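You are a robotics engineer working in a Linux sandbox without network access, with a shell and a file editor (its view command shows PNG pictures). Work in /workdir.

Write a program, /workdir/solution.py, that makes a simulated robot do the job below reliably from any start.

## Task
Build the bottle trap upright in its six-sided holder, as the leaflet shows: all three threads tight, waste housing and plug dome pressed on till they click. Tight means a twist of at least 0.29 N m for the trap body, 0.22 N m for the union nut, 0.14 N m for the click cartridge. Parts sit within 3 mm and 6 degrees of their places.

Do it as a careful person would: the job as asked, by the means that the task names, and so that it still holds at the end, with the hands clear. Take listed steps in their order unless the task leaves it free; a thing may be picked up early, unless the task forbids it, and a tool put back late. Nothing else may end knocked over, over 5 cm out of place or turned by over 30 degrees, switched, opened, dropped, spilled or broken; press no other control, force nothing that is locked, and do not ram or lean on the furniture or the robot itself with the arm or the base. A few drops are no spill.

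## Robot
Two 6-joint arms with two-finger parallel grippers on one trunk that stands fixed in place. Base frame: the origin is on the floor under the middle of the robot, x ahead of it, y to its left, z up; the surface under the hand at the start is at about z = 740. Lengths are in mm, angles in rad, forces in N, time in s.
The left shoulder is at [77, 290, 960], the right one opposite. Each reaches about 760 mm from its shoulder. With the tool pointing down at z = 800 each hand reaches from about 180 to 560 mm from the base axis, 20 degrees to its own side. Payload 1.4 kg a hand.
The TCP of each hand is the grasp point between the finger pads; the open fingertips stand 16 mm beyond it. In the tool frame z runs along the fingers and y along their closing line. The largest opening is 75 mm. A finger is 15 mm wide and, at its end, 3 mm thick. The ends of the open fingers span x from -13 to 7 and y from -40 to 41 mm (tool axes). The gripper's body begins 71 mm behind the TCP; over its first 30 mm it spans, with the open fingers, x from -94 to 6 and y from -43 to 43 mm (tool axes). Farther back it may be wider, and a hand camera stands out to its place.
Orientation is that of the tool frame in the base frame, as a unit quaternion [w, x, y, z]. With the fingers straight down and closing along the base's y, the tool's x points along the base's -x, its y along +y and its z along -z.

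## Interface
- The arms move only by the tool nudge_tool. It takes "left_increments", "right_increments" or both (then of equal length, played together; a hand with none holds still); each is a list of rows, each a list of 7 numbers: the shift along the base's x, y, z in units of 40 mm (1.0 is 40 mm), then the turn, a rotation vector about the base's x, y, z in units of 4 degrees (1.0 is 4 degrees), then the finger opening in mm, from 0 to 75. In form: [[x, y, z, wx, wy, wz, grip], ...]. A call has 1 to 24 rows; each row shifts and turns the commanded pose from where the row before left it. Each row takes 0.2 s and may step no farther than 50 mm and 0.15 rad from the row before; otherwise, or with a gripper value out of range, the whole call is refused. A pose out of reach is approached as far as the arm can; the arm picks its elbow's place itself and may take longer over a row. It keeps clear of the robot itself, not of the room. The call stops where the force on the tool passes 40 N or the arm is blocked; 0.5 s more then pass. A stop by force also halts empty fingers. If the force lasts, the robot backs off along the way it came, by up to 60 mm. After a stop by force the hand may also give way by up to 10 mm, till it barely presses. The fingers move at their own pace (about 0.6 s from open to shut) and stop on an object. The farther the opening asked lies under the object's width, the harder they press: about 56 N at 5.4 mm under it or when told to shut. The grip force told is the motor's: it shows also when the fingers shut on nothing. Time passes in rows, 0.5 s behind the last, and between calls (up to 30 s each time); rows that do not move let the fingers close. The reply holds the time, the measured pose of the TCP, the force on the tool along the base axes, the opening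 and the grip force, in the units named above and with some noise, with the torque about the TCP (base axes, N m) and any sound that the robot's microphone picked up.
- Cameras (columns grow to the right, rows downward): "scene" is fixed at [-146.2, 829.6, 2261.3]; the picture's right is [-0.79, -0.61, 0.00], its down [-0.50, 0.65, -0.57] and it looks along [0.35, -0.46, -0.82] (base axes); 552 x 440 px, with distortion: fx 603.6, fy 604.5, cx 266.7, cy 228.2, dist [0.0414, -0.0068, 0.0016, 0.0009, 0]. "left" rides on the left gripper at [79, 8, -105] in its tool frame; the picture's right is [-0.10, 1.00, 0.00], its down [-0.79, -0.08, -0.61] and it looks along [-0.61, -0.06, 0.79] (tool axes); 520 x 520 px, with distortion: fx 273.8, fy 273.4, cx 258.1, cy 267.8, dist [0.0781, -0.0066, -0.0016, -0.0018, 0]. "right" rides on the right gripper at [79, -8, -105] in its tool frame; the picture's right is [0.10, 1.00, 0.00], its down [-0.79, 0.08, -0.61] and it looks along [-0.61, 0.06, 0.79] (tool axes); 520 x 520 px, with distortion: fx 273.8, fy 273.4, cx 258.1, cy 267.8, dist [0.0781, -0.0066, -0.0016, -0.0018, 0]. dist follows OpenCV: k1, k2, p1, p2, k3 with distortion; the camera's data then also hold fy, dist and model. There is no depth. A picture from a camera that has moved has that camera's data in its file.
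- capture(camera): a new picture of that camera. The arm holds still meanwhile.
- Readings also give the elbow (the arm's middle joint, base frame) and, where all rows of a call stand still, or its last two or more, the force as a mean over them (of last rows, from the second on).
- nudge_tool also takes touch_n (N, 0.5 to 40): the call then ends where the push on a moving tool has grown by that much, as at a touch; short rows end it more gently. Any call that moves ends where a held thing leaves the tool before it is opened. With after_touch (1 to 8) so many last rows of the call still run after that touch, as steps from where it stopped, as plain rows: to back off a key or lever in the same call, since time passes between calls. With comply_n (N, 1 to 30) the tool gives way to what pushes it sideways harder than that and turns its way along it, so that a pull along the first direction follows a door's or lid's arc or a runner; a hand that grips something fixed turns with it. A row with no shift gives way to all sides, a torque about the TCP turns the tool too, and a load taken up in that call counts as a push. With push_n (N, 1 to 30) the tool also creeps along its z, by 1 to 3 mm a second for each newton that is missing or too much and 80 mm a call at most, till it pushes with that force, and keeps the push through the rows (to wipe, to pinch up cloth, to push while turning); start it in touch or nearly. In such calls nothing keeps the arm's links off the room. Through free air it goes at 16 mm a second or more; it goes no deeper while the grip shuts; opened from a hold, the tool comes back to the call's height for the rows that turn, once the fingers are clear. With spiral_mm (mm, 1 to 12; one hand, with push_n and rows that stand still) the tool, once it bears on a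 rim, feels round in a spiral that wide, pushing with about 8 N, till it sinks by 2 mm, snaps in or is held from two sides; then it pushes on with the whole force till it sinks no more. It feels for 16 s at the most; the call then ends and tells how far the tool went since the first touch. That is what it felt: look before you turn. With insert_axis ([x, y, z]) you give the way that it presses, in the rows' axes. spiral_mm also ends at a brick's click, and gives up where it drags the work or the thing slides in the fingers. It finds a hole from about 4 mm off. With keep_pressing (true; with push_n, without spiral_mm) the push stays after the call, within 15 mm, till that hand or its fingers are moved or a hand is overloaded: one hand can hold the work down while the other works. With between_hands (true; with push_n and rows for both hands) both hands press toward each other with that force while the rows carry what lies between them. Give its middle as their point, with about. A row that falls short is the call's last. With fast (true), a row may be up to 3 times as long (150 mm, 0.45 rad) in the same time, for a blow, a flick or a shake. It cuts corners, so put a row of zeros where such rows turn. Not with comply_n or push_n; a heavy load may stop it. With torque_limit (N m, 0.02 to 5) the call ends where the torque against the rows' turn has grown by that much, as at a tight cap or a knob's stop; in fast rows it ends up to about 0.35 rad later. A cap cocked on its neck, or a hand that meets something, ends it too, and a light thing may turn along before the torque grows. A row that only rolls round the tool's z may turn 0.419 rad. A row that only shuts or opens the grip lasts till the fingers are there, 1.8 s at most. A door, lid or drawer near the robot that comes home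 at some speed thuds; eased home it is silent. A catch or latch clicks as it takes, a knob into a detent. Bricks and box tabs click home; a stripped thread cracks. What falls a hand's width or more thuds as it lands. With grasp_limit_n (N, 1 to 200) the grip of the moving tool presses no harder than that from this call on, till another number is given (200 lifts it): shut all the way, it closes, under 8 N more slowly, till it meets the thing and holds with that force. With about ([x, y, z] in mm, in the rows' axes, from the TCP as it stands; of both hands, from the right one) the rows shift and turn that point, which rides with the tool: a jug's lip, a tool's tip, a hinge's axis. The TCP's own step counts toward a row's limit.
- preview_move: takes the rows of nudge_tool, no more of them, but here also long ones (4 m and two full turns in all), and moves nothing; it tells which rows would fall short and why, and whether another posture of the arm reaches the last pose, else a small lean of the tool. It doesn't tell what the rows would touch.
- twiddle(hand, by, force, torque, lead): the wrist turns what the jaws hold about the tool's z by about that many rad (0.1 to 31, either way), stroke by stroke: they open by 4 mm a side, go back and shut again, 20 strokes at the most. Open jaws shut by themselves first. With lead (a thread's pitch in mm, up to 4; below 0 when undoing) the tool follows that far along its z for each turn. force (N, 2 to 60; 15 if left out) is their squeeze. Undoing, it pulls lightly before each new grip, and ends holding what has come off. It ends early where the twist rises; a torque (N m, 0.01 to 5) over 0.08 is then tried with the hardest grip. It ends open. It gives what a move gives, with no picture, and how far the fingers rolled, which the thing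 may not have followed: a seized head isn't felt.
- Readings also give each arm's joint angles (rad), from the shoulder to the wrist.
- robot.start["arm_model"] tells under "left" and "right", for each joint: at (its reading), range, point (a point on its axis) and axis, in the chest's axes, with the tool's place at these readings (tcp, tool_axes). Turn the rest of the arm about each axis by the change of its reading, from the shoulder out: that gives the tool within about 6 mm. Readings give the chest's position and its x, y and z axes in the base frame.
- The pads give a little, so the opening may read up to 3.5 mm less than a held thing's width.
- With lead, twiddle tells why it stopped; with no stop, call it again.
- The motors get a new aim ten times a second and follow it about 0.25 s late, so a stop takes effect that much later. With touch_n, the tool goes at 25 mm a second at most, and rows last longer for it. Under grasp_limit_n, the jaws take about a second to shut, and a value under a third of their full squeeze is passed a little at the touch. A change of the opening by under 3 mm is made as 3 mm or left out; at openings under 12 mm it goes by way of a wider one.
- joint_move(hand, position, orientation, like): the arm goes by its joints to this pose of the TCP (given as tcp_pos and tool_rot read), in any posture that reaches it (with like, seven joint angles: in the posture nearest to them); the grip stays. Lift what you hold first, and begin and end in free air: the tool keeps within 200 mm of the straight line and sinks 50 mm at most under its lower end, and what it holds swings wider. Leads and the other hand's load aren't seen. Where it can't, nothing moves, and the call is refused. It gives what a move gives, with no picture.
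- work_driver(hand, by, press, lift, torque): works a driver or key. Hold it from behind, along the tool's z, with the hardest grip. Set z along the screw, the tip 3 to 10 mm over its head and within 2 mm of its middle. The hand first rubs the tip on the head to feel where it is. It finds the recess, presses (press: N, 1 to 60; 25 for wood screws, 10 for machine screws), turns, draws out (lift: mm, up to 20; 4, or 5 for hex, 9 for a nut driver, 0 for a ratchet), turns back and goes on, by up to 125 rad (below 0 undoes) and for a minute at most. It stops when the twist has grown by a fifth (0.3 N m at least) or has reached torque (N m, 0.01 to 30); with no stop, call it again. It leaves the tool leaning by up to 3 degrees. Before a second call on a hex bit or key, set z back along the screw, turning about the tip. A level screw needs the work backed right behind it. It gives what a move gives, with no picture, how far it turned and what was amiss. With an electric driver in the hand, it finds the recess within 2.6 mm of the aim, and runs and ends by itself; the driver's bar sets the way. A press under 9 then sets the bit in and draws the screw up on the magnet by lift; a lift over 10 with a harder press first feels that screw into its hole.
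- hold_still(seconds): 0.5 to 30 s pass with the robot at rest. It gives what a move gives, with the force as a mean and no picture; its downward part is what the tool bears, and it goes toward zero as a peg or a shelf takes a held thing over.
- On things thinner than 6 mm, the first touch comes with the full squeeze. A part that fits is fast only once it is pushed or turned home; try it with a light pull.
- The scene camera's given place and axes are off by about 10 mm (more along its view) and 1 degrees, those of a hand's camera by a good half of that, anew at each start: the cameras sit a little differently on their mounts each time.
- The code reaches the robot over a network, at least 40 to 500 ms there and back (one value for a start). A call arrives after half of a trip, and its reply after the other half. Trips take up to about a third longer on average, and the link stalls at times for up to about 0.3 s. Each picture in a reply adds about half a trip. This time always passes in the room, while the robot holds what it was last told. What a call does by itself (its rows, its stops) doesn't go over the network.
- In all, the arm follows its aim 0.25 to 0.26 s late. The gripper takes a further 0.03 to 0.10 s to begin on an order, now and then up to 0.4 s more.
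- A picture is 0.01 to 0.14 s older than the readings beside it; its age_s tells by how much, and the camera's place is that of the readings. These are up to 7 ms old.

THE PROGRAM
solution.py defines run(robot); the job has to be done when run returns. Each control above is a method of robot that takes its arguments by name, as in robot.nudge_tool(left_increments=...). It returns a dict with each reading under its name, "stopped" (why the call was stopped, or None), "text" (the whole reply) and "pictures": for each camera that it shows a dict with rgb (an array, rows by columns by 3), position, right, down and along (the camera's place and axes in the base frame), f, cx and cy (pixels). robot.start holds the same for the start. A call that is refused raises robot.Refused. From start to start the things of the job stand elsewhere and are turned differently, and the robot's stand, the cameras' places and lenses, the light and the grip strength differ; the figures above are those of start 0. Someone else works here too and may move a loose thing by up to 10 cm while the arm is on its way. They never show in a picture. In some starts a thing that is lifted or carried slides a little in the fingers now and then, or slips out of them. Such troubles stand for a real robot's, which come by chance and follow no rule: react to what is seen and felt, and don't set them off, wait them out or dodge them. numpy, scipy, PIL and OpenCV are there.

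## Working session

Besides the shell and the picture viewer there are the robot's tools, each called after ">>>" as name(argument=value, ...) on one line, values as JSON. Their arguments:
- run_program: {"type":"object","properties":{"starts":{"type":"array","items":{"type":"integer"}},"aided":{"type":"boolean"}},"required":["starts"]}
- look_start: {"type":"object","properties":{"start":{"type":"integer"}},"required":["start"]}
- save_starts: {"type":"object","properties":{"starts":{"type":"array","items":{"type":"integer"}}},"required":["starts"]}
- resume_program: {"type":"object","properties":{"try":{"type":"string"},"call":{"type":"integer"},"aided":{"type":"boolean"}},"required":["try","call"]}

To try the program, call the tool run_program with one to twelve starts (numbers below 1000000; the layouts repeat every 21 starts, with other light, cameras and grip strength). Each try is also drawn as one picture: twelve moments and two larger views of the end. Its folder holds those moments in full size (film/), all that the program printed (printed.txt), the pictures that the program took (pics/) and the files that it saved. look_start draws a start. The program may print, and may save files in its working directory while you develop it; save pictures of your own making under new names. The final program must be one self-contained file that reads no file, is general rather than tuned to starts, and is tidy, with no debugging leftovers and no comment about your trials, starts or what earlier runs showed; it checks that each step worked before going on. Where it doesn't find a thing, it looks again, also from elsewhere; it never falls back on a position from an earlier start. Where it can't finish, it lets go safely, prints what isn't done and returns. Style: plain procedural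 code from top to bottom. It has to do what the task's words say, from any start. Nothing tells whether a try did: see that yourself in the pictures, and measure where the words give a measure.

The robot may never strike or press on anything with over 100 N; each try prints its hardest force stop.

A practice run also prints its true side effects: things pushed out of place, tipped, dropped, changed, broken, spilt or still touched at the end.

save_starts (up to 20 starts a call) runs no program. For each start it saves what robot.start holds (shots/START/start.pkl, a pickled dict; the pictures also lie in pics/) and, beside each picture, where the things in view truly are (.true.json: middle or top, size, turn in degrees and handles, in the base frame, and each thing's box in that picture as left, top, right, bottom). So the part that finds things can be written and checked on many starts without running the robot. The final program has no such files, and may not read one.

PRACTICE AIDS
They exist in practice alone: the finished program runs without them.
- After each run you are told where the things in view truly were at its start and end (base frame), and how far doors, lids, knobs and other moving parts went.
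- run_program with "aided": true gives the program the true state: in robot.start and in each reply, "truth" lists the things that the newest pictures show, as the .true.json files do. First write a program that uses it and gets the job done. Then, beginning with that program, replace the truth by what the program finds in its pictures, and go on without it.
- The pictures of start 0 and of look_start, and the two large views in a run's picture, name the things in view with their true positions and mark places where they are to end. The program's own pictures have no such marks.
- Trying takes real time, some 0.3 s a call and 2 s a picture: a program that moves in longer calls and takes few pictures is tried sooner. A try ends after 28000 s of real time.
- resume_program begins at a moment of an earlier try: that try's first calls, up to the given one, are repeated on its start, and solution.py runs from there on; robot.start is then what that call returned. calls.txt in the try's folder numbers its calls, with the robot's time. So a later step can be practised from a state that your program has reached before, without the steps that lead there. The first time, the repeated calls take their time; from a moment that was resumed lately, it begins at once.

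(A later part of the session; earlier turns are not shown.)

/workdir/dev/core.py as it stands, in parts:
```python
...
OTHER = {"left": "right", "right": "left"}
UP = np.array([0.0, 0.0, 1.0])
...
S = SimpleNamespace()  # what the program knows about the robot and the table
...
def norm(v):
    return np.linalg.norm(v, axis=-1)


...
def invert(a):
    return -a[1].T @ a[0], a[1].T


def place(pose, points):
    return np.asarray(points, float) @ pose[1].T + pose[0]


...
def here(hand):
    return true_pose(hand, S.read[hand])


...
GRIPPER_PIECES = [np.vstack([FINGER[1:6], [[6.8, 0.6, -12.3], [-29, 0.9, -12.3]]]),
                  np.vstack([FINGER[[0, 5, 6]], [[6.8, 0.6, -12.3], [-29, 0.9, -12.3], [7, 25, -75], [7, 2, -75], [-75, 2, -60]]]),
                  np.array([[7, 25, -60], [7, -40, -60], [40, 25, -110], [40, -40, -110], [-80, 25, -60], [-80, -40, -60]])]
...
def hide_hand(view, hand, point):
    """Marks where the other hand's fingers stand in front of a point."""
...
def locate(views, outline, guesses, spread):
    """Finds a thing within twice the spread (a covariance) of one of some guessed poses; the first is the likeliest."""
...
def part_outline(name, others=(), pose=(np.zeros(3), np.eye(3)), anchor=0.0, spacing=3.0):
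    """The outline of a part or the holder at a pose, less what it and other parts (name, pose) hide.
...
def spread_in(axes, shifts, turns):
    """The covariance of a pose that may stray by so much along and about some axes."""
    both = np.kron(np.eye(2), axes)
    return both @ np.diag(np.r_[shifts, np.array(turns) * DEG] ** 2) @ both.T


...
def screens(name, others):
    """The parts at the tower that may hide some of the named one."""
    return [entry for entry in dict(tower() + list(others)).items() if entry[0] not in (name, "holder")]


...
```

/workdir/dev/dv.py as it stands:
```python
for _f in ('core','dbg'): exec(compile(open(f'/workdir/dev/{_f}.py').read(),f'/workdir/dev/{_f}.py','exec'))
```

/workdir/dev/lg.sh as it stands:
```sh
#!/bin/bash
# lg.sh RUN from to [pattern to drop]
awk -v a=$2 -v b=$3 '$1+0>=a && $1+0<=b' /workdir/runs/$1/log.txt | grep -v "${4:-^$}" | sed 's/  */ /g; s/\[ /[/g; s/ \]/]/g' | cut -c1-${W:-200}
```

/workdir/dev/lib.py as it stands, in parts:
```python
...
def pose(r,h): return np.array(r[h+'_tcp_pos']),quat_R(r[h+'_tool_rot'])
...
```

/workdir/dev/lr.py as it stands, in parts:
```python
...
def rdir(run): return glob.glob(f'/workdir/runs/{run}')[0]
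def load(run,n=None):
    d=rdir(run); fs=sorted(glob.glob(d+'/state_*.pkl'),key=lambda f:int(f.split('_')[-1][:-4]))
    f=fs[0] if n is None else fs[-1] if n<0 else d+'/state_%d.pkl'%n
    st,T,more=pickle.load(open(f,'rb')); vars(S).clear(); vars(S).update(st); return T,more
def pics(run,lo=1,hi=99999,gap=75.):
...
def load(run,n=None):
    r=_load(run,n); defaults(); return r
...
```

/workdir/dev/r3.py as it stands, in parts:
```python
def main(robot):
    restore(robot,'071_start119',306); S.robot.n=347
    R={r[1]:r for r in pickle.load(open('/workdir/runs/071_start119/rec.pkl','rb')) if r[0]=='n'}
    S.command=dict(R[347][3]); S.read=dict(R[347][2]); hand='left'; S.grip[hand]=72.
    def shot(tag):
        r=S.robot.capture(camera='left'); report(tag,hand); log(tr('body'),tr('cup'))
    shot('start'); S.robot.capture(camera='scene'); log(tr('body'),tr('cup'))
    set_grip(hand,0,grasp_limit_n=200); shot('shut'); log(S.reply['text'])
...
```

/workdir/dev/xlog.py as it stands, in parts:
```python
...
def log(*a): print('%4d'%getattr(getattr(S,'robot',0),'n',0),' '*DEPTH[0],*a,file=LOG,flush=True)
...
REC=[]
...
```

View /workdir/dev/a.png

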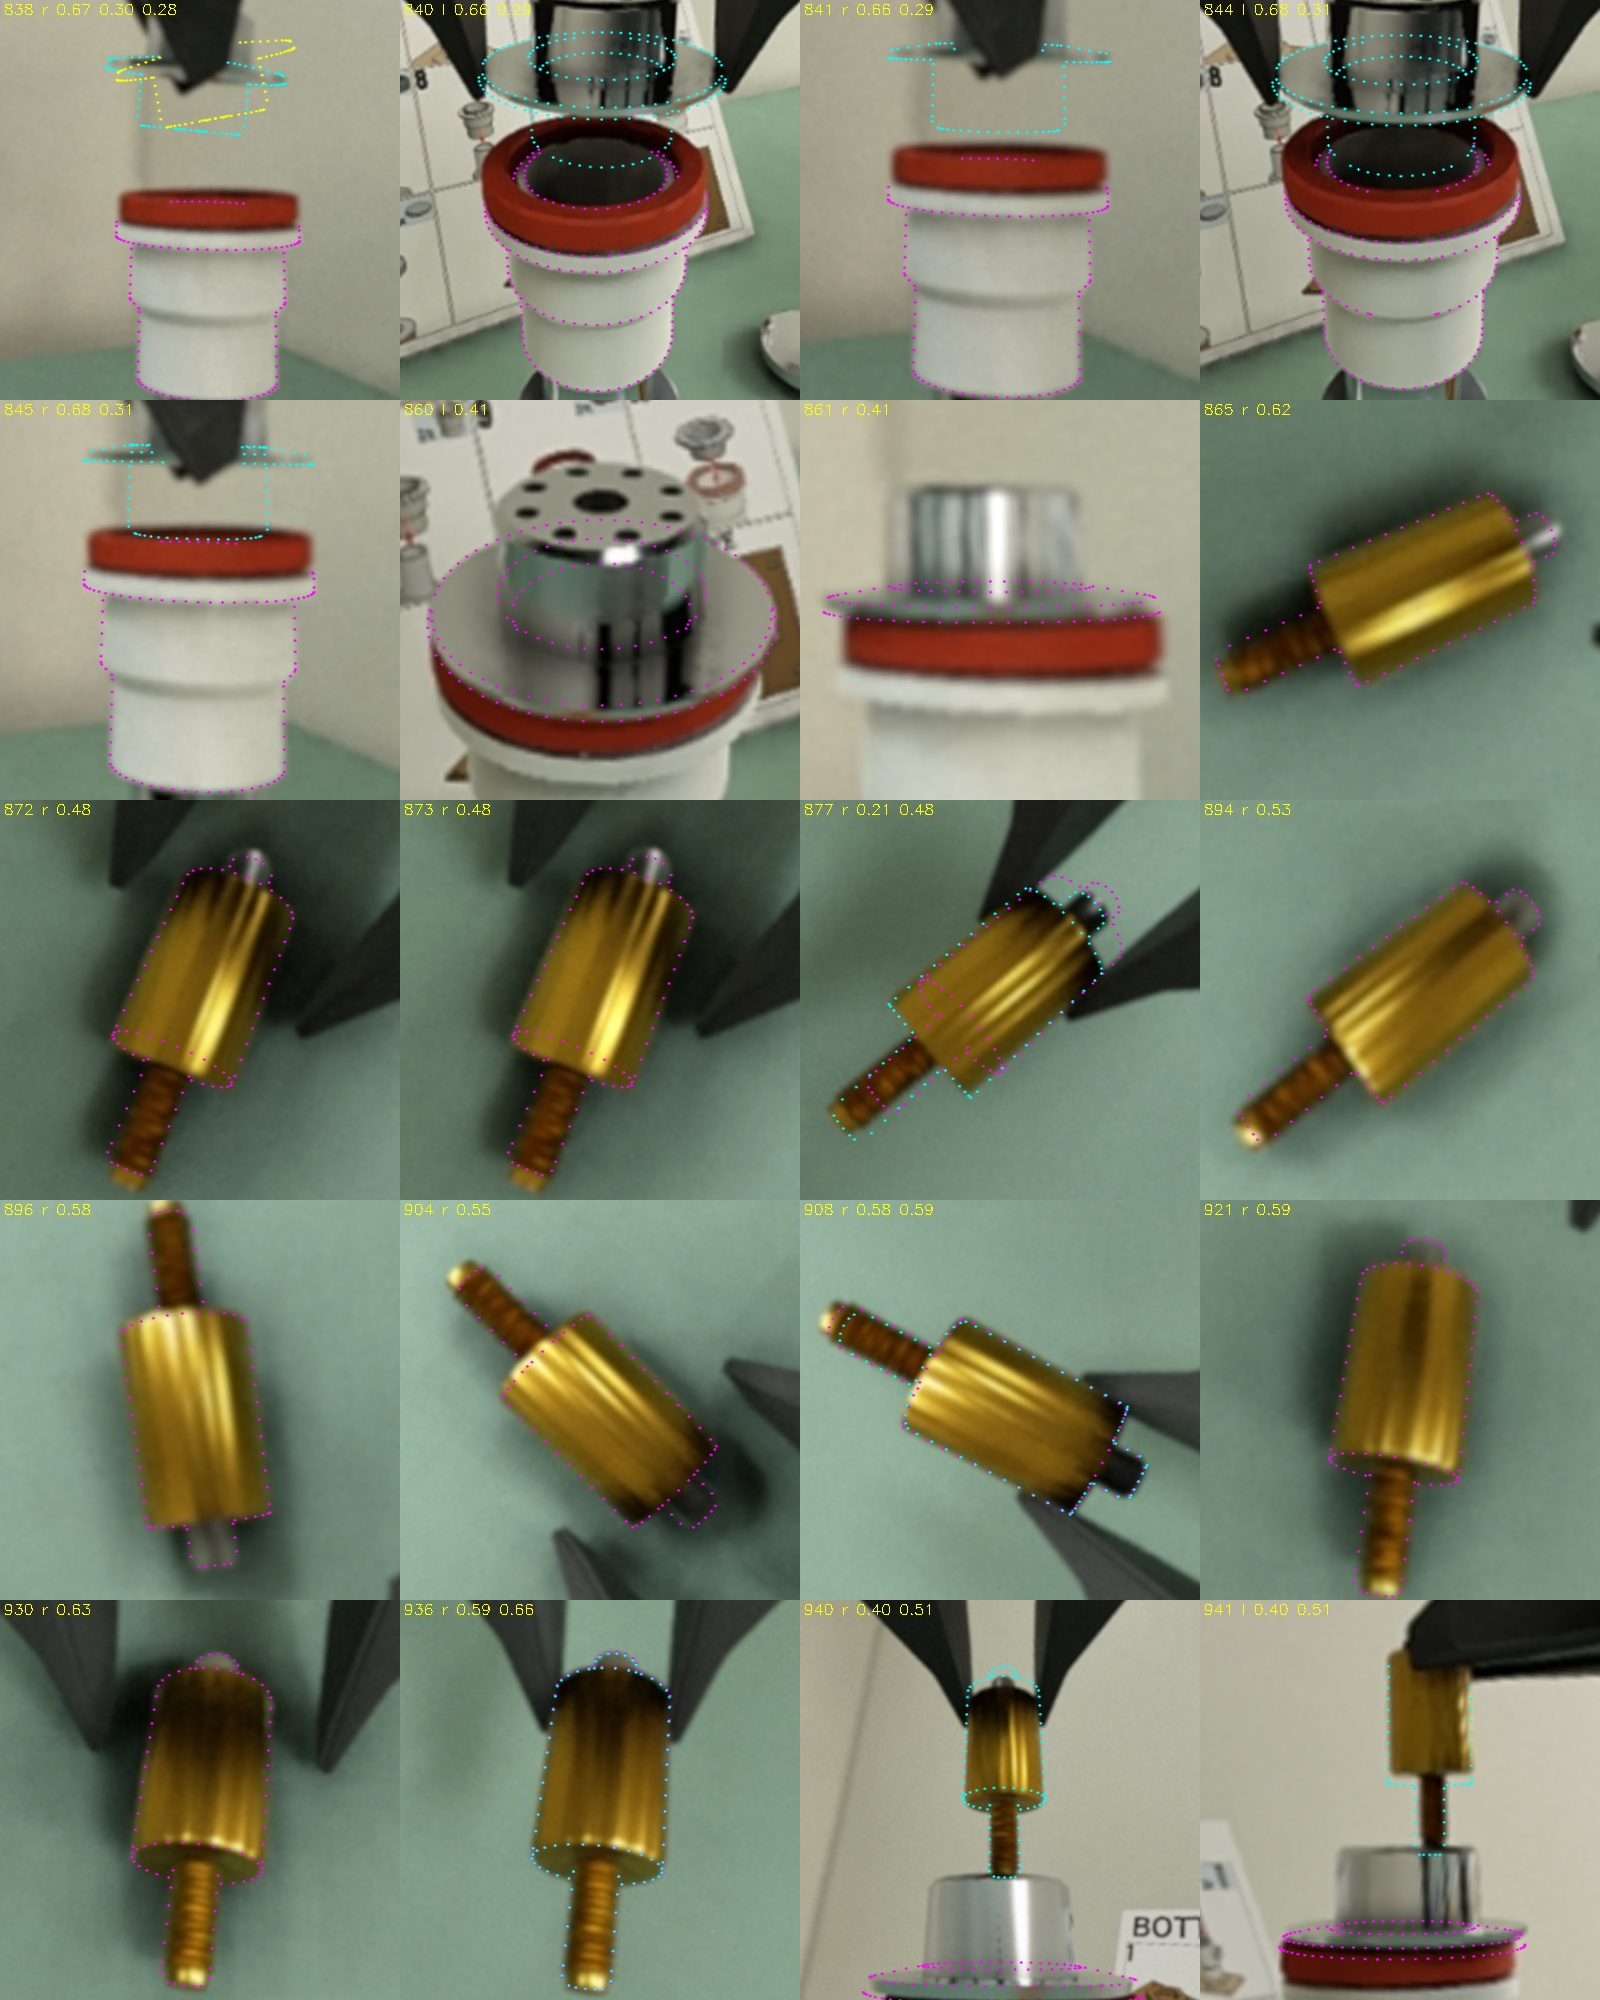

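```bash
cd /workdir/dev
cat > t53.py <<'E'
import glob,re,numpy as np
np.set_printoptions(precision=1,suppress=True,linewidth=160)
D={}; SUP={}
for f in sorted(glob.glob('/workdir/runs/0[5-7]*/log.txt')):
    L=open(f).read().split('\n'); name=None; stage=None
    for i,l in enumerate(L):
        w=l.split()
        if len(w)>3 and w[1]=='=====': stage,name=w[2],w[3]
        if len(w)>3 and w[1]=='see' and stage=='put_in' and w[2]==name: SUP.setdefault(name,[]).append((float(w[3][:4]),f.split('/')[-2]))
        if len(w)>1 and w[1]=='strokes':
            t,a,b=map(float,re.findall(r'-?\d+\.?\d*',l.split('strokes')[1])); R=[]
            for m in L[i+1:i+4]:
                if ' reg ' in m: R.append([float(x) for x in re.findall(r'-?\d+\.?\d*',m.split('reg')[1])])
            if len(R)==3:
                R=np.array(R); out=[]
                for d,h in ((R[1,:3]-R[0,:3],(a+b)/2),(R[2,:3]-R[1,:3],a)):
                    h=np.radians(h); e=np.radians(t+37); s=np.array([np.cos(h)*np.sin(e),np.sin(h)*np.sin(e),-np.cos(e)]); side=np.array([-np.sin(h),np.cos(h),0])
                    out+=[d@s,d@side,d@np.cross(s,side)]
                D.setdefault(name,[]).append(out+list(R[:,3]*10))
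for n,v in D.items():
    v=np.array(v); print(n,len(v)); print('  mean',v.mean(0)); print('  std ',v.std(0)); print('  max ',abs(v).max(0)); print('  min',v.min(0)[-3:])
for n,v in SUP.items():
    s=np.array([x[0] for x in v]); print(n,len(s),np.percentile(s*100,[0,2,5,25,50,90]),sorted({x[1] for x in v if x[0]<np.percentile(s,3)}))
E
python3 t53.py; W=170 ./lg.sh 071_start110 470 640 | grep -v " reg " | awk '/put_in nut/,/check_seat nut/' | cut -c1-165 | head -50
```

```text
body 51
  mean [-0.2 -0.2  0.2  1.4 -0.1  0.   6.3  6.   5.9]
  std  [0.3 0.8 0.3 3.2 2.4 0.5 1.5 1.3 1.3]
  max  [ 1.5  2.7  1.1 12.9  8.9  1.3  7.8  7.4  7.2]
  min [1.6 1.7 1.5]
nut 37
  mean [-0.2 -0.2  0.2  1.9  0.1  0.2  6.6  6.5  6.2]
  std  [0.3 0.7 0.3 3.4 2.7 0.6 0.5 0.5 0.6]
  max  [ 1.   2.   1.  13.6  9.8  1.6  7.8  7.5  7.4]
  min [5.6 5.5 4.8]
cartridge 32
  mean [-0.1 -0.1  0.3  2.1  0.9 -0.4  5.3  5.2  4.9]
  std  [1.  0.9 0.5 2.3 2.3 1.4 0.5 0.6 0.6]
  max  [2.8 1.7 1.4 8.3 7.  4.7 6.2 6.7 6.1]
  min [4.5 4.1 3.7]
seal 227 [42.  48.1 57.3 68.  72.  82. ] ['052_start55', '068_start99']
cup 381 [32. 38. 40. 45. 60. 67.] ['060_start94']
body 191 [35.  41.8 45.5 56.5 60.  67. ] ['052_start61', '060_start86', '068_start102']
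tube 177 [56.  57.  58.  61.  66.  75.4] ['052_start52', '052_start62', '068_start100', '071_start115']
washer 219 [19.  31.  36.9 57.  63.  75. ] ['068_start104', '068_start97']
nut 223 [55.  55.4 57.  62.  66.  73. ] ['061_start86', '071_start110']
housing 185 [27.  30.  53.2 59.  65.  73. ] ['052_start62']
gasket 174 [22.  50.  53.  59.  64.  73.7] ['055_start60', '060_start85', '068_start100', '071_start115']
strainer 160 [28.  33.7 47.  52.  55.  60. ] ['071_start109']
cartridge 224 [23.  44.  50.1 61.  67.  73. ] ['052_start52', '071_start109', '071_start116']
dome 175 [35.  37.5 38.  51.5 56.  63. ] ['055_start53']
 491 ===== put_in nut right t693 cpu114
 495 watch left [487. -117. 976.]
 497 see tube 0.48(0.44)/133 moved [-0. -0.1 0.] at [-0. -0.1 109.] lean [-0.1 0.2] T[tube [519.0, -300.0] yaw 81.0 tilt 0 z [824.0, 924.0]]
 497 see nut 0.60(0.58)/246 moved [-3.6 0. 0.5] at [-5.2 -0.1 207.] lean [0.9 -0.3] T[nut [516.0, -300.0] yaw -155.0 tilt 1 z [946.0, 971.0]]
 501 see tube 0.57(0.57)/107 moved [-0.1 -0.1 0.] at [-0.2 0.1 184.] lean [-0. 0.3] T[tube [519.0, -300.0] yaw 81.0 tilt 0 z [824.0, 924.0]]
 501 see nut 0.60(0.59)/219 moved [-0.2 -0.1 -0.] at [-0.4 0.4 192.3] lean [-0. 0.2] T[nut [521.0, -300.0] yaw -155.0 tilt 1 z [931.0, 956.0]]
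 504 see tube 0.59(0.59)/100 moved [-0.2 -0. -0.2] at [-0.4 0.1 183.8] lean [-0. 0.4] T[tube [519.0, -300.0] yaw 81.0 tilt 0 z [824.0, 924.0]]
 504 see nut 0.59(0.59)/216 moved [-0.1 -0.1 0.3] at [-0.3 0.3 189.7] lean [0.2 0.2] T[nut [521.0, -300.0] yaw -155.0 tilt 1 z [929.0, 953.0]]
 507 see tube 0.61(0.59)/98 moved [0.1 0. -0.3] at [-0.3 0.2 183.5] lean [-0. 0.4] T[tube [519.0, -300.0] yaw 81.0 tilt 0 z [824.0, 924.0]]
 507 see nut 0.57(0.49)/218 moved [0.4 0.1 0.] at [0.2 0.3 188.5] lean [0.2 0.2] T[nut [522.0, -300.0] yaw -155.0 tilt 1 z [927.0, 952.0]]
 518 lowered 20.5 of 64.0 at [520.1 -298.4 923.5] lag [-1.5 -1.5 -3.9] F [1.2, 0.4, 5.6] T [-0.05, 0.13, 0.02] gap 51.1
 521 see tube 0.60(0.58)/111 moved [-0.1 0.1 -0.1] at [-0.1 0.1 108.9] lean [-0.2 -0.] T[tube [519.0, -300.0] yaw 81.0 tilt 0 z [824.0, 924.0]]
 521 see nut 0.61(0.60)/220 moved [0. 0.3 -0.1] at [0.2 0. 193.2] lean [-0.2 0.6] T[nut [522.0, -300.0] yaw -154.0 tilt 1 z [932.0, 957.0]]
 527 see tube 0.60(0.57)/111 moved [0.1 -0.1 -0.1] at [-0.4 -0. 183.8] lean [-0.2 -0.] T[tube [519.0, -300.0] yaw 81.0 tilt 0 z [824.0, 924.0]]
 527 see nut 0.60(0.58)/217 moved [0. -0.2 0.4] at [-0.6 0.4 193.9] lean [-0.3 0.1] T[nut [521.0, -300.0] yaw -154.0 tilt 1 z [933.0, 958.0]]
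 530 see tube 0.64(0.62)/98 moved [0.1 0. -0.1] at [-0.2 0. 183.7] lean [-0.2 0.1] T[tube [519.0, -300.0] yaw 81.0 tilt 0 z [824.0, 924.0]]
 530 see nut 0.58(0.50)/217 moved [-0. 0.2 0.3] at [-0.7 -0.2 188.6] lean [-0.3 -0.2] T[nut [521.0, -300.0] yaw -154.0 tilt 1 z [927.0, 953.0]]
 551 lowered 51.1 of 64.0 at [522.5 -299.7 893.] lag [-2.9 -0.5 -7.7] F [0.7, -0.3, 10.4] T [0.02, 0.32, 0.04] gap 51.1
 554 see tube 0.61(0.60)/111 moved [0.1 -0.1 0.1] at [0.1 -0.1 109.1] lean [0.4 0.1] T[tube [520.0, -300.0] yaw 82.0 tilt 1 z [824.0, 924.0]]
 554 see nut 0.60(0.59)/218 moved [-2.2 -0.3 0.9] at [-1.7 1.1 193.7] lean [4.9 -0.2] T[nut [521.0, -299.0] yaw -154.0 tilt 4 z [930.0, 960.0]]
 557 see tube 0.62(0.60)/114 moved [-0.1 -0.1 -0.2] at [0.6 -0.1 183.9] lean [0.5 0.1] T[tube [520.0, -300.0] yaw 82.0 tilt 1 z [824.0, 924.0]]
 557 see nut 0.59(0.58)/217 moved [0.1 0.3 -0.2] at [-0. 0.6 192.3] lean [1. 0.1] T[nut [522.0, -300.0] yaw -154.0 tilt 0 z [931.0, 956.0]]
 560 see tube 0.62(0.61)/99 moved [0.1 0. -0.2] at [0.7 -0.1 183.7] lean [0.5 0.2] T[tube [520.0, -300.0] yaw 82.0 tilt 1 z [824.0, 924.0]]
 560 see nut 0.55(0.49)/217 moved [0.3 -0.2 -0.1] at [1. 0.4 188.1] lean [0.5 0.1] T[nut [523.0, -300.0] yaw -154.0 tilt 0 z [928.0, 952.0]]
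 575 lowered 21.3 of 64.0 at [523.1 -299.7 923.2] lag [-2.8 -2.3 -5.9] F [0.3, 0.3, 4.3] T [0.0, 0.08, 0.03] gap 51.1
 578 see tube 0.64(0.60)/120 moved [-0.1 -0.2 -0.1] at [-0.1 -0.2 108.9] lean [-0. 0.1] T[tube [519.0, -300.0] yaw 81.0 tilt 0 z [824.0, 924.0]]
 578 see nut 0.58(0.58)/216 moved [-0. -0.1 0.] at [2. -0.6 192.8] lean [0.3 -0.1] T[nut [524.0, -301.0] yaw -154.0 tilt 1 z [932.0, 957.0]]
 582 see tube 0.65(0.60)/119 moved [0. 0. -0.1] at [-0.1 -0. 183.9] lean [0.1 0.] T[tube [519.0, -300.0] yaw 81.0 tilt 0 z [824.0, 924.0]]
 582 see nut 0.56(0.51)/217 moved [-0.4 -0.4 0.3] at [-0.8 -0.5 193.9] lean [0.3 -0.] T[nut [521.0, -301.0] yaw -154.0 tilt 1 z [933.0, 958.0]]
 587 see tube 0.64(0.59)/98 moved [0.1 -0.7 -0.3] at [0. -0.7 183.5] lean [0.1 0.2] T[tube [519.0, -300.0] yaw 81.0 tilt 0 z [824.0, 924.0]]
 587 see nut 0.55(0.52)/221 moved [0.2 -0.6 0.2] at [0.5 -0.6 187.6] lean [0. 0.6] T[nut [522.0, -301.0] yaw -155.0 tilt 1 z [927.0, 952.0]]
 601 lowered 20.1 of 64.0 at [522.9 -297.8 923.6] lag [-2.9 -1.6 -5.9] F [2.0, 0.4, 5.3] T [0.0, 0.09, 0.0] gap 51.1
 604 see tube 0.63(0.58)/115 moved [-0. -0.1 -0.] at [-0. -0.1 109.] lean [0.1 0.] T[tube [519.0, -300.0] yaw 82.0 tilt 0 z [824.0, 924.0]]
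 604 see nut 0.55(0.48)/212 moved [-1.2 0.4 0.4] at [-0.1 0.3 192.2] lean [0.1 0.1] T[nut [523.0, -300.0] yaw -155.0 tilt 1 z [931.0, 956.0]]
 607 see tube 0.65(0.61)/117 moved [-0.2 0. -0.3] at [-0.1 -0. 183.7] lean [0.2 0.1] T[tube [519.0, -300.0] yaw 82.0 tilt 0 z [824.0, 924.0]]
 607 see nut 0.59(0.58)/217 moved [1.3 0.3 -0.5] at [1. 0.1 193.1] lean [0.1 0.2] T[nut [523.0, -300.0] yaw -155.0 tilt 1 z [932.0, 957.0]]
 612 see tube 0.61(0.60)/98 moved [-0.1 0. -0.1] at [-0.1 -0. 183.5] lean [0.2 0.1] T[tube [519.0, -300.0] yaw 82.0 tilt 0 z [824.0, 924.0]]
 612 see nut 0.55(0.47)/216 moved [0.2 -0.2 0.4] at [0.4 0.2 187.6] lean [-0.2 0.1] T[nut [522.0, -300.0] yaw -155.0 tilt 1 z [926.0, 952.0]]
 635 lowered 64.2 of 64.0 at [518.5 -299.7 879.8] lag [0.1 -2.1 -5.] F [-1.4, 1.1, 8.9] T [0.01, 0.28, 0.03] gap 51.1
 638 ===== check_seat nut right t823 cpu128
```

```bash
cd /workdir/dev; cat > t54.py <<'E'
import glob,re,numpy as np
np.set_printoptions(precision=1,suppress=True,linewidth=160)
for f in sorted(glob.glob('/workdir/runs/0[67][18]*/log.txt')):
    L=open(f).read().split('\n'); out=[]
    for i,l in enumerate(L):
        w=l.split()
        if len(w)>3 and w[1]=='=====': stage,name=w[2],w[3]
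        if len(w)>1 and w[1]=='strokes':
            t,a,b=map(float,re.findall(r'-?\d+\.?\d*',l.split('strokes')[1])); R=[]
            for m in L[i+1:i+4]:
                if ' reg ' in m: R.append([float(x) for x in re.findall(r'-?\d+\.?\d*',m.split('reg')[1])])
            ends=[[float(x) for x in re.findall(r'-?\d+\.?\d*',m.split('lag')[1])[:3]] for m in L[i+4:i+8] if re.search('send[2-9]\d',m)]
            if len(R)==3:
                R=np.array(R); out.append('%s t%.0f %.0f..%.0f d%s end%s'%(name[:3],t,a,b,R[2,:3]-R[1,:3],np.mean(ends,0)[:2] if ends else ''))
    if out: print(f.split('/')[-2][9:],re.sub(r'\s+',' ',' | '.join(out[:3])).replace('[ ','[').replace(' ]',']'))
E
python3 t54.py
```

```text
86 nut t22 36..-84 d[0.2 1.3 -0.3] end[0.9 4.]
100 bod t22 72..-48 d[-1.3 0.9 -0.4] end[0.2 3.6] | nut t22 69..-51 d[-0.7 0.5 0.] end[1. 2.] | car t30 69..-51 d[0.9 1. -1.5] end[0.3 1.9]
101 bod t45 93..-27 d[-0.4 0.8 0.2] end[-0.1 0.1] | nut t45 93..-27 d[0.4 -0.4 0.5] end[1.9 0.8] | car t60 88..-22 d[-1.5 -0.2 1.2] end[1.2 -0.1]
102 bod t22 84..-36 d[-0.9 0.6 0.7] end[0.6 -0.5] | nut t30 84..-36 d[-0.8 0.7 -0.3] end[0.9 1.1]
103 bod t22 36..-84 d[-0.3 1.2 -0.2] end[2.4 0.8] | nut t22 36..-84 d[-0.7 1. -0.1] end[1.1 -0.2] | car t52 36..-84 d[-0.3 3.1 0.2] end[-0.6 -2.5]
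104 bod t22 72..-48 d[0.1 -1.4 0.1] end[-0.1 0.2] | nut t22 69..-51 d[-0.8 1.1 0.3] end[0.1 -0.1] | car t30 69..-51 d[-1.4 1.5 0.8] end[-1.4 -0.3]
105 bod t45 27..-93 d[1.9 1.6 -0.4] end[3. 3.] | nut t45 27..-93 d[1.8 2. 0.1] end[3.7 1.] | car t60 22..-88 d[3.5 2.9 -0.6] end[0.3 0.2]
106 bod t45 27..-93 d[0.6 0. 0.] end[1.4 0.6] | nut t45 27..-93 d[1.5 1.3 0.1] end[1.3 4.] | car t60 22..-88 d[1.3 1.8 0.2] end[0.4 -1.1]
107 bod t22 36..-84 d[0.1 1.3 -0.5] end[0.1 1.6] | nut t22 36..-84 d[0.5 1.7 -0.7] end[0.6 2.7] | car t52 36..-84 d[2. 4.5 -1.3] end[0. 2.9]
96 bod t45 93..-27 d[0.5 0.3 0.5] end | bod t45 93..-27 d[0.4 -0.1 0.6] end | bod t45 93..-27 d[0. 0. -0.] end
97 bod t37 77..-43 d[11.3 9.5 -4.7] end[6.7 3.3] | nut t37 77..-43 d[12.4 10.1 -5.3] end[5.4 2.9] | car t60 77..-43 d[8.8 7. -3.7] end[2.1 2.5]
98 bod t22 37..-83 d[0.2 0.5 -0.6] end[0.1 1.] | nut t22 37..-83 d[0.7 1.5 -0.8] end[0.4 2.9] | car t52 37..-83 d[-0.9 2.1 0.6] end[-3.6 1.3]
109 bod t22 37..-83 d[0.6 2.4 -0.1] end[3.2 3.] | nut t22 37..-83 d[-0.2 1.3 0.2] end[2.6 1.8]
110 bod t22 60..-60 d[0. 1.5 -0.2] end[-0.2 0.8] | nut t22 60..-60 d[0.4 1.4 -0.2] end[1.6 -1.4] | car t37 65..-40 d[-0.1 1.4 -0.2] end[1.3 -0.5]
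111 bod t30 88..-32 d[-0.4 -0.1 0.2] end[0.1 0.8] | nut t37 88..-32 d[-0.7 1.1 -0.1] end[1.2 1.4] | car t60 88..-32 d[-1.3 0.2 0.1] end[-3. -0.1]
112 bod t37 31..-89 d[-0.4 0.6 0.1] end[2. 2.4] | nut t37 31..-89 d[0.6 2. -0.4] end[3.5 -1.5] | car t60 31..-89 d[-0.3 0.9 0.1] end[3.3 1.2]
113 bod t22 83..-37 d[-0.5 0.1 0.] end[1. 3.1] | nut t22 83..-37 d[-0.5 1.2 0.] end[0.2 0.8] | car t52 83..-37 d[-2.9 -0.2 1.3] end[0.9 0.2]
114 bod t22 36..-84 d[0.5 1.2 0.] end[1.8 1.9] | nut t22 36..-84 d[0. 0.6 0.1] end[2.4 1.4] | car t52 36..-84 d[2.4 3.5 -1.3] end[-0.2 2.4]
115 bod t22 36..-84 d[0.4 1.2 -0.2] end[-0.4 2.] | nut t22 36..-84 d[0. 1.7 0.7] end[1.8 1.7] | car t52 36..-84 d[1.2 2.4 -0.4] end[-2.6 0.9]
116 bod t22 36..-84 d[0.4 0.8 -0.3] end[0.1 1.2] | nut t30 36..-84 d[0.5 1.4 0.1] end[0.9 0.] | car t52 36..-84 d[3.4 4.7 -2.3] end[0. 0.]
118 bod t37 77..-43 d[9.6 9. -4.1] end[5.2 6.3] | nut t37 77..-43 d[10.7 9.9 -4.9] end[4.7 5.3] | car t60 77..-43 d[4.3 4.4 -2.2] end[0.7 0.1]
119 bod t22 37..-83 d[-0.3 1.3 -0.4] end[2.6 1.3] | bod t22 37..-83 d[0. 0. -0.] end | bod t22 37..-83 d[0. 0. 0.] end
96 bod t45 93..-27 d[-0.2 -0.2 0.] end[0.6 1.7] | nut t45 93..-27 d[0.2 -0.7 0.1] end[0.2 0.4] | car t60 88..-22 d[-2.2 0. 0.4] end[1.1 -1.4]/workdir/dev/t54.py:12: SyntaxWarning: invalid escape sequence '\d'
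  ends=[[float(x) for x in re.findall(r'-?\d+\.?\d*',m.split('lag')[1])[:3]] for m in L[i+4:i+8] if re.search('send[2-9]\d',m)]
```

```bash
cd /workdir/dev; sed -n 80,238p src/40_see.py
```

```text
    return lens_pixels(view.lens, (np.asarray(points, float) - view.pose[0]) @ view.pose[1])


def sample(image, uv, blend=cv2.INTER_LINEAR):
    """The image at a grid or list of pixel places; zero outside."""
    if uv.ndim == 2:
        return sample(image, uv[None], blend)[0]
    return cv2.remap(image, np.clip(uv.astype(np.float32), -9, 9999), None, blend)


def in_sight(view, uv, between=False):
    """Which pixel places are in the picture and not hidden; the fingers don't hide what is between them."""
    height, width = view.hidden.shape
    within = (np.abs(uv[..., 0] - width / 2) < width / 2 - 5) & (np.abs(uv[..., 1] - height / 2) < height / 2 - 5)
    return within & (sample(view.hidden, uv, cv2.INTER_NEAREST) <= FINGERS * between)


def trace(view, outline, pose):
    """An outline's points that a picture shows: in space, in pixels, their normals, and if they lie between the fingers."""
    points, tangents = outline(place(invert(pose), view.pose[0]))
    points = np.vstack([place(pose, points), view.pose[0] - view.pose[1][:, 2]])
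    between = np.abs((points - view.tool[0]) @ view.tool[1][:, 1]) < view.gap / 2 + 1 if view.hand else np.zeros(len(points), bool)
    uv = pixels(view, points)
    seen = in_sight(view, uv, between) & ((points - view.pose[0]) @ view.pose[1][:, 2] > 20)
    along = unit(pixels(view, points[seen] + 0.05 * tangents[seen[:-1]] @ pose[1].T) - uv[seen])
    return points[seen], uv[seen], along[:, ::-1] * [-1, 1], between[seen]


def find_edges(view, uv, normals, reach, colour=None, between=np.zeros(1, bool)):
    """For each point, how far along its normal the best edge lies, and how clear that edge is."""
    steps = np.arange(-reach - 1.5, reach + 1.51, 0.5)
    lines = uv[:, None] + steps[None, :, None] * normals[:, None]
    along = (normals[:, ::-1] * [1, -1])[:, None]
    profile = sum(sample(planes(view), lines + k * along) for k in (-1, 0, 1)) / 3
    change = profile[:, 2:] - profile[:, :-2]
    slope = norm(change) if colour is None else np.maximum(change @ colour, 0)
    steps = steps[1:-1]
    middle = slope[:, 1:-1]
    peak = (middle >= slope[:, :-2]) & (middle > slope[:, 2:]) & in_sight(view, lines[:, 2:-2], between[:, None])
    merit = peak * np.minimum(middle, 25) ** 0.7 * np.exp(-0.5 * (steps[1:-1] / (0.6 * reach)) ** 2)
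    best = merit.argmax(1) + 1
    a, b, c = (slope[np.arange(len(uv)), best + k] for k in (-1, 0, 1))
    found = merit.max(1) > 0
    offset = steps[best] + 0.25 * (a - c) / np.minimum(a - 2 * b + c, -1e-6)
    return np.where(found, offset, 0), found * np.clip((b - 1.5) / 8, 0, 1)


def edge_terms(view, outline, pose, reach, colour=None):
    """An outline's misses in a picture, their weights, and how a shift and turn of the pose changes them."""
    points, uv, normals, between = trace(view, outline, pose)
    if not len(points):
        return np.zeros(0), np.zeros(0), np.zeros((0, 6))
    misses, weights = find_edges(view, uv, normals, reach, colour, between)
    shift = np.stack([((pixels(view, points + 0.05 * e) - uv) * normals).sum(1) / 0.05 for e in np.eye(3)], 1)
    return misses, weights, np.hstack([shift, np.cross(points - pose[0], shift)])


def sight_lines(views, point):
    """The directions in which pictures aren't trusted: where both hands see a thing, its distance from each follows from the other's picture."""
    return [unit(point - view.pose[0]) * (len({view.hand for view in views}) > 1) for view in views]


def fit_pose(views, outline, pose, spread, reaches=(6, 4, 3, 2, 1.5), colour=None, centre=None, farther=0.0):
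    """Moves a thing's pose till its outline lies on the pictures' edges.

    spread tells how far the pose may stray from centre (the first pose if left out): three shifts and
    three turns in the base axes, or their covariance. The fit's support is the share of the outline found.
    """
    centre = pose if centre is None else centre
    spread = np.asarray(spread, float)
    prior = np.eye(6 + len(views)) / 25
    prior[:6, :6] = np.diag(spread ** -2.0) if spread.ndim == 1 else np.linalg.inv(spread)
    sights, farther = sight_lines(views, pose[0]), farther + np.zeros(len(views))
    for reach in reaches:
        terms = [edge_terms(view, outline, (pose[0] + by * sight, pose[1]), reach, colour) for view, sight, by in zip(views, sights, farther)]
        misses, weights, J = (np.concatenate(t) for t in zip(*terms))
        J = np.hstack([J, np.vstack([np.outer(t[2][:, :3] @ sight, own) for t, sight, own in zip(terms, sights, np.eye(len(views)))])])
        strayed = np.r_[pose[0] - centre[0], turn_vector(pose[1] @ centre[1].T), farther]
        step = 0 * strayed
        for scale in (reach, reach / 2, reach / 3, reach / 4):
            trust = weights / (1 + ((misses - J @ step) / scale) ** 2) ** 2 / max(reach / 2, 1.0) ** 2
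            information = J.T @ (J * trust[:, None])
            step = np.linalg.solve(information + prior, J.T @ (trust * misses) - prior @ strayed)
        pose, farther = (pose[0] + step[:3], turn(step[3:6]) @ pose[1]), farther + step[6:]
    hits = np.sqrt(weights) * np.exp(-0.5 * ((misses - J @ step) / 0.6) ** 2)
    by_view = np.split(hits, np.cumsum([len(t[0]) for t in terms])[:-1])
    return SimpleNamespace(pose=pose, farther=farther, information=information[:6, :6], count=len(hits), support=hits.sum() / max(len(hits), 1),
                           least=min((part.mean() for part in by_view if len(part) > 10), default=0),
                           strayed=(strayed + step) @ prior @ (strayed + step))


def edge_maps(view, blur):
    """How clear an edge there is at each pixel, for eight directions, stacked into one image; clutter counts against it."""
    if blur not in view.store:
        gx, gy = (cv2.Sobel(planes(view), cv2.CV_32F, k, 1 - k, scale=1 / 8) for k in (1, 0))
        xx, xy, yy = (gx * gx).sum(2), (gx * gy).sum(2), (gy * gy).sum(2)
        angle = np.arctan2(2 * xy, xx - yy) / 2
        slope = np.sqrt(np.hypot(2 * xy, xx - yy))
        grid = np.dstack(np.meshgrid(*(np.arange(n, dtype=np.float32) for n in slope.shape[::-1])))
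        across = np.dstack([np.cos(angle), np.sin(angle)])
        crest = slope >= np.maximum(sample(slope, grid + across), sample(slope, grid - across))
        clear = crest * np.sqrt(np.clip((slope - 1.5) / 7, 0, 1))
        maps = [clear * np.cos(angle - k * np.pi / 8) ** 12 for k in range(8)]
        maps = [np.minimum(2.5 * blur * cv2.GaussianBlur(m, (0, 0), blur), 1) for m in np.float32(maps)]
        view.store[blur] = np.uint8(np.vstack([120 * (m + 1 - 0.7 * cv2.blur(m, (21, 21))) + 0.5 for m in maps]))
    return view.store[blur]


def scan(view, outline, pose, shifts, blur=1.0):
    """For each shift of a thing, how much of its outline then lies on edges: the sum, and how many points show."""
    points, _, normals, between = trace(view, outline, pose)
    if not len(points):
        return np.zeros(len(shifts)), np.zeros(len(shifts))
    uv = lens_pixels(view.lens, np.float32((points - view.pose[0]) @ view.pose[1]) + np.float32(shifts @ view.pose[1])[:, None])
    seen = in_sight(view, uv, between)
    uv[..., 1] += view.hidden.shape[0] * (np.round(np.arctan2(normals[:, 1], normals[:, 0]) * 8 / np.pi) % 8)
    return (sample(edge_maps(view, blur), uv) * seen).sum(1) / 120 - seen.sum(1), seen.sum(1)


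def peaks(scores, places, apart, count):
    """The indices of the best scores whose places lie apart."""
    scores, found = np.array(scores, float), []
    while len(found) < count and scores.max() > -np.inf:
        found.append(scores.argmax())
        scores[norm(places - places[found[-1]]) < apart] = -np.inf
    return found


def freeze(outline, pose, views):
    """An outline that stays as the cameras see it at this pose."""
    eyes = np.array([place(invert(pose), view.pose[0]) for view in views])
    shown = [outline(eye) for eye in eyes]
    return lambda eye: shown[norm(eyes - eye).argmin()]


def locate(views, outline, guesses, spread):
    """Finds a thing within twice the spread (a covariance) of one of some guessed poses; the first is the likeliest."""
    sizes, axes = np.linalg.eigh(spread[:3, :3])
    pixel = min(norm(guesses[0][0] - view.pose[0]) / view.lens["f"] for view in views)
    for blur in (1.0, 1.5, 2.2, 3.2):
        step = 1.4 * blur * pixel
        counts = (2 * np.sqrt(sizes) / step).astype(int)
        if np.prod(2 * counts + 1) < min(5000, 15000 / len(guesses)):
            break
    shifts = np.stack(np.meshgrid(*(np.arange(-n, n + 1) * step for n in counts)), -1).reshape(-1, 3) @ axes.T
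    penalty = 0.01 * (shifts @ np.linalg.inv(spread[:3, :3]) * shifts).sum(1)
    finds = []
    for guess in guesses:
        frozen = freeze(outline, guess, views)
        total, count = np.sum([scan(view, frozen, guess, shifts - np.outer(shifts @ sight, sight), blur)
                               for view, sight in zip(views, sight_lines(views, guess[0]))], 0)
        scores = total / max(count.max(), 1) - penalty
        finds += [(scores[k], guess, frozen, shifts[k], max(count.max(), 1)) for k in peaks(scores, shifts, 2.5 * step, 3)]
    fits = []
    for _, guess, frozen, shift, count in sorted(finds, key=lambda find: -find[0])[:min(2 + len(guesses), 8)]:
        fit = fit_pose(views, frozen, (guess[0] + shift, guess[1]), spread, (2 + 2 * blur, 3, 2, 1.5), centre=guess)
        fits.append((fit.support * min(fit.count / count + 0.2, 1) - 0.01 * fit.strayed + 0.02 * (guess is guesses[0]), fit, guess))
    _, fit, guess = max(fits, key=lambda fit: fit[0])
    return fit_pose(views, outline, fit.pose, spread, (2, 1.5), centre=guess, farther=fit.farther)
```

```bash
cd /workdir/dev; export OMP_NUM_THREADS=1; cat > t55.py <<'E'
exec(open('lr.py').read())
import re,sys
np.set_printoptions(precision=1)
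def reg2(view,names,turns=0.4,prior=3):
    firm=[(n,S.places[n]) for n in names]; top=place(S.places['strainer'],22*UP)
    def outline(eye):
        curves=[]
        for name,at in firm:
            points,tangents=part_outline(name,screens(name,()),at,spacing=4 if name!='cartridge' else 2)(place(invert(at),eye+top))
            curves.append((place(at,points)-top,tangents@at[1].T))
        return [np.vstack(c) for c in zip(*curves)]
    fit=locate([view],outline,[(top,np.eye(3))],spread_in(np.eye(3),[prior]*3,[turns]*3))
    if fit.support<0.5:
        wide=locate([view],outline,[(top,np.eye(3))],spread_in(np.eye(3),[10,10,4],[turns+.1]*3)); fit=wide if wide.support>fit.support+0.07 else fit
    return top-fit.pose[0],fit.support
RES={}
for f in sorted(glob.glob('/workdir/runs/0[67][18]*/log.txt')):
    run=f.split('/')[-2]; L=open(f).read().split('\n'); ref=[]
    for i,l in enumerate(L):
        w=l.split()
        if len(w)>3 and w[1]=='=====': stage,name,st=w[2],w[3],int(w[0])
        if len(w)>1 and w[1]=='strokes':
            M=[m for m in L[i+1:i+4] if ' reg ' in m]
            if len(M)<3: continue
            R=np.array([[float(x) for x in re.findall(r'-?\d+\.?\d*',m.split('reg')[1])] for m in M]); ks=[int(m.split()[0]) for m in M]
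            if name!='cartridge': ref.append(R[2,:3]-R[1,:3]); continue
            if not ref or abs(ref[0]).max()>6: break
            load(run,st); REC={r[1]:r for r in pickle.load(open(rdir(run)+'/rec.pkl','rb')) if r[0]=='n'}
            out={}
            for v in [v for v in pics(run,ks[1],ks[2],40.) if v.k in ks[1:]]:
                S.read=REC[v.k-1][2]; o=OTHER[v.hand]
                out.setdefault('old',[]).append(reg2(v,['nut','housing','gasket','strainer']))
                for side in (1,-1):
                    pieces=[place(here(o),(piece+[0,20,0])*[1,side,1]) for piece in GRIPPER_PIECES]
                hide_hand(v,o,S.fixed['holder'][0])
                out.setdefault('hid',[]).append(reg2(v,['nut','housing','gasket','strainer']))
                out.setdefault('nonut',[]).append(reg2(v,['housing','gasket','strainer'],0.8))
                out.setdefault('cart',[]).append(reg2(v,['housing','gasket','strainer','cartridge'],0.8))
            s=run[9:]
            for k,(a,b) in out.items():
                d=b[0]-a[0]-np.mean(ref,0); RES.setdefault(k,[]).append(norm(d)); s+=' | %s %s %.2f'%(k,d,b[1])
            print(re.sub(r'\s+',' ',s),flush=True); break
for k,v in RES.items(): print(k,np.mean(v).round(2),np.max(v).round(2))
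E
python3 t55.py
```

```text
100 | old [ 1.6 1.6 -1.2] 0.49 | hid [0.4 0.3 0.6] 0.51 | nonut [0.7 0.7 0. ] 0.53 | cart [ 2.2 0.7 -1.2] 0.53
101 | old [-1.5 -0.5 0.9] 0.53 | hid [-1.2 -0.8 1.2] 0.56 | nonut [-1.1 -0.6 1. ] 0.61 | cart [0.5 0.4 0.2] 0.62
103 | old [0.8 3.4 0.4] 0.49 | hid [0.8 3.4 0.3] 0.57 | nonut [0.4 2.6 0.4] 0.56 | cart [-1.7 1.9 1.8] 0.58
104 | old [-1. 1.7 0.5] 0.49 | hid [-1.1 1.2 1.2] 0.49 | nonut [-1.2 1.3 1. ] 0.54 | cart [-0.7 1.6 0.4] 0.54
105 | old [ 2.5 2.5 -0.5] 0.49 | hid [ 2.6 2.6 -0.5] 0.56 | nonut [ 3.2 2.2 -0.8] 0.57 | cart [-0.9 -0.6 0.4] 0.59
106 | old [0.6 1.8 0.2] 0.55 | hid [0.6 1.8 0.1] 0.61 | nonut [0.4 1.6 0.3] 0.63 | cart [0.4 1.1 0.2] 0.67
107 | old [ 2. 4.2 -0.6] 0.36 | hid [ 1.9 4.2 -0.6] 0.41 | nonut [-1.7 0.7 1.2] 0.49 | cart [-1.6 0.5 1.2] 0.44
98 | old [-0.8 2.4 1.4] 0.36 | hid [-0.7 2.4 1.3] 0.41 | nonut [0.7 1.9 0.5] 0.46 | cart [ 0.1 -0.6 0.6] 0.45
110 | old [-0.3 1.2 0. ] 0.61 | hid [-0.3 1.2 0. ] 0.61 | nonut [-0.1 1.2 -0.1] 0.63 | cart [0.3 0.3 0.2] 0.61
111 | old [-1. -0. 0.1] 0.51 | hid [ 0.3 -2. 1. ] 0.72 | nonut [-0.4 -1. 0.5] 0.87 | cart [ 1.7 0.1 -0.4] 0.59
112 | old [0.4 1. 0.2] 0.48 | hid [0.4 1. 0.2] 0.56 | nonut [0.3 0.7 0.3] 0.58 | cart [-0.3 -0. 0.5] 0.61
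113 | old [-2.4 -0.9 1.3] 0.51 | hid [-0.4 -1.5 1.7] 0.64 | nonut [-0.7 -0.7 0.9] 0.89 | cart [ 0.7 -0.8 0.6] 0.74
114 | old [ 2.7 4. -1.3] 0.44 | hid [0. 1.6 0.4] 0.51 | nonut [ 2.3 3.7 -0.8] 0.57 | cart [-0.5 1. 0.9] 0.52
115 | old [ 1.5 2.4 -0.7] 0.48 | hid [ 1.5 2.4 -0.7] 0.54 | nonut [ 1.4 1.8 -0.6] 0.55 | cart [ 0.4 0. -0. ] 0.57
116 | old [ 3.6 5.1 -2.2] 0.39 | hid [ 3.7 5.2 -2.2] 0.44 | nonut [ 0.9 1.6 -0.6] 0.47 | cart [ 0.5 0.2 -0.2] 0.52
96 | old [-2.2 0.4 0.4] 0.53 | hid [-0.8 -1.5 1.3] 0.49 | nonut [-2.1 -1.4 1.3] 0.59 | cart [ 1.1 1.1 -0.3] 0.59
old 2.86 6.59
hid 2.59 6.75
nonut 2.09 4.48
cart 1.34 3.14
```

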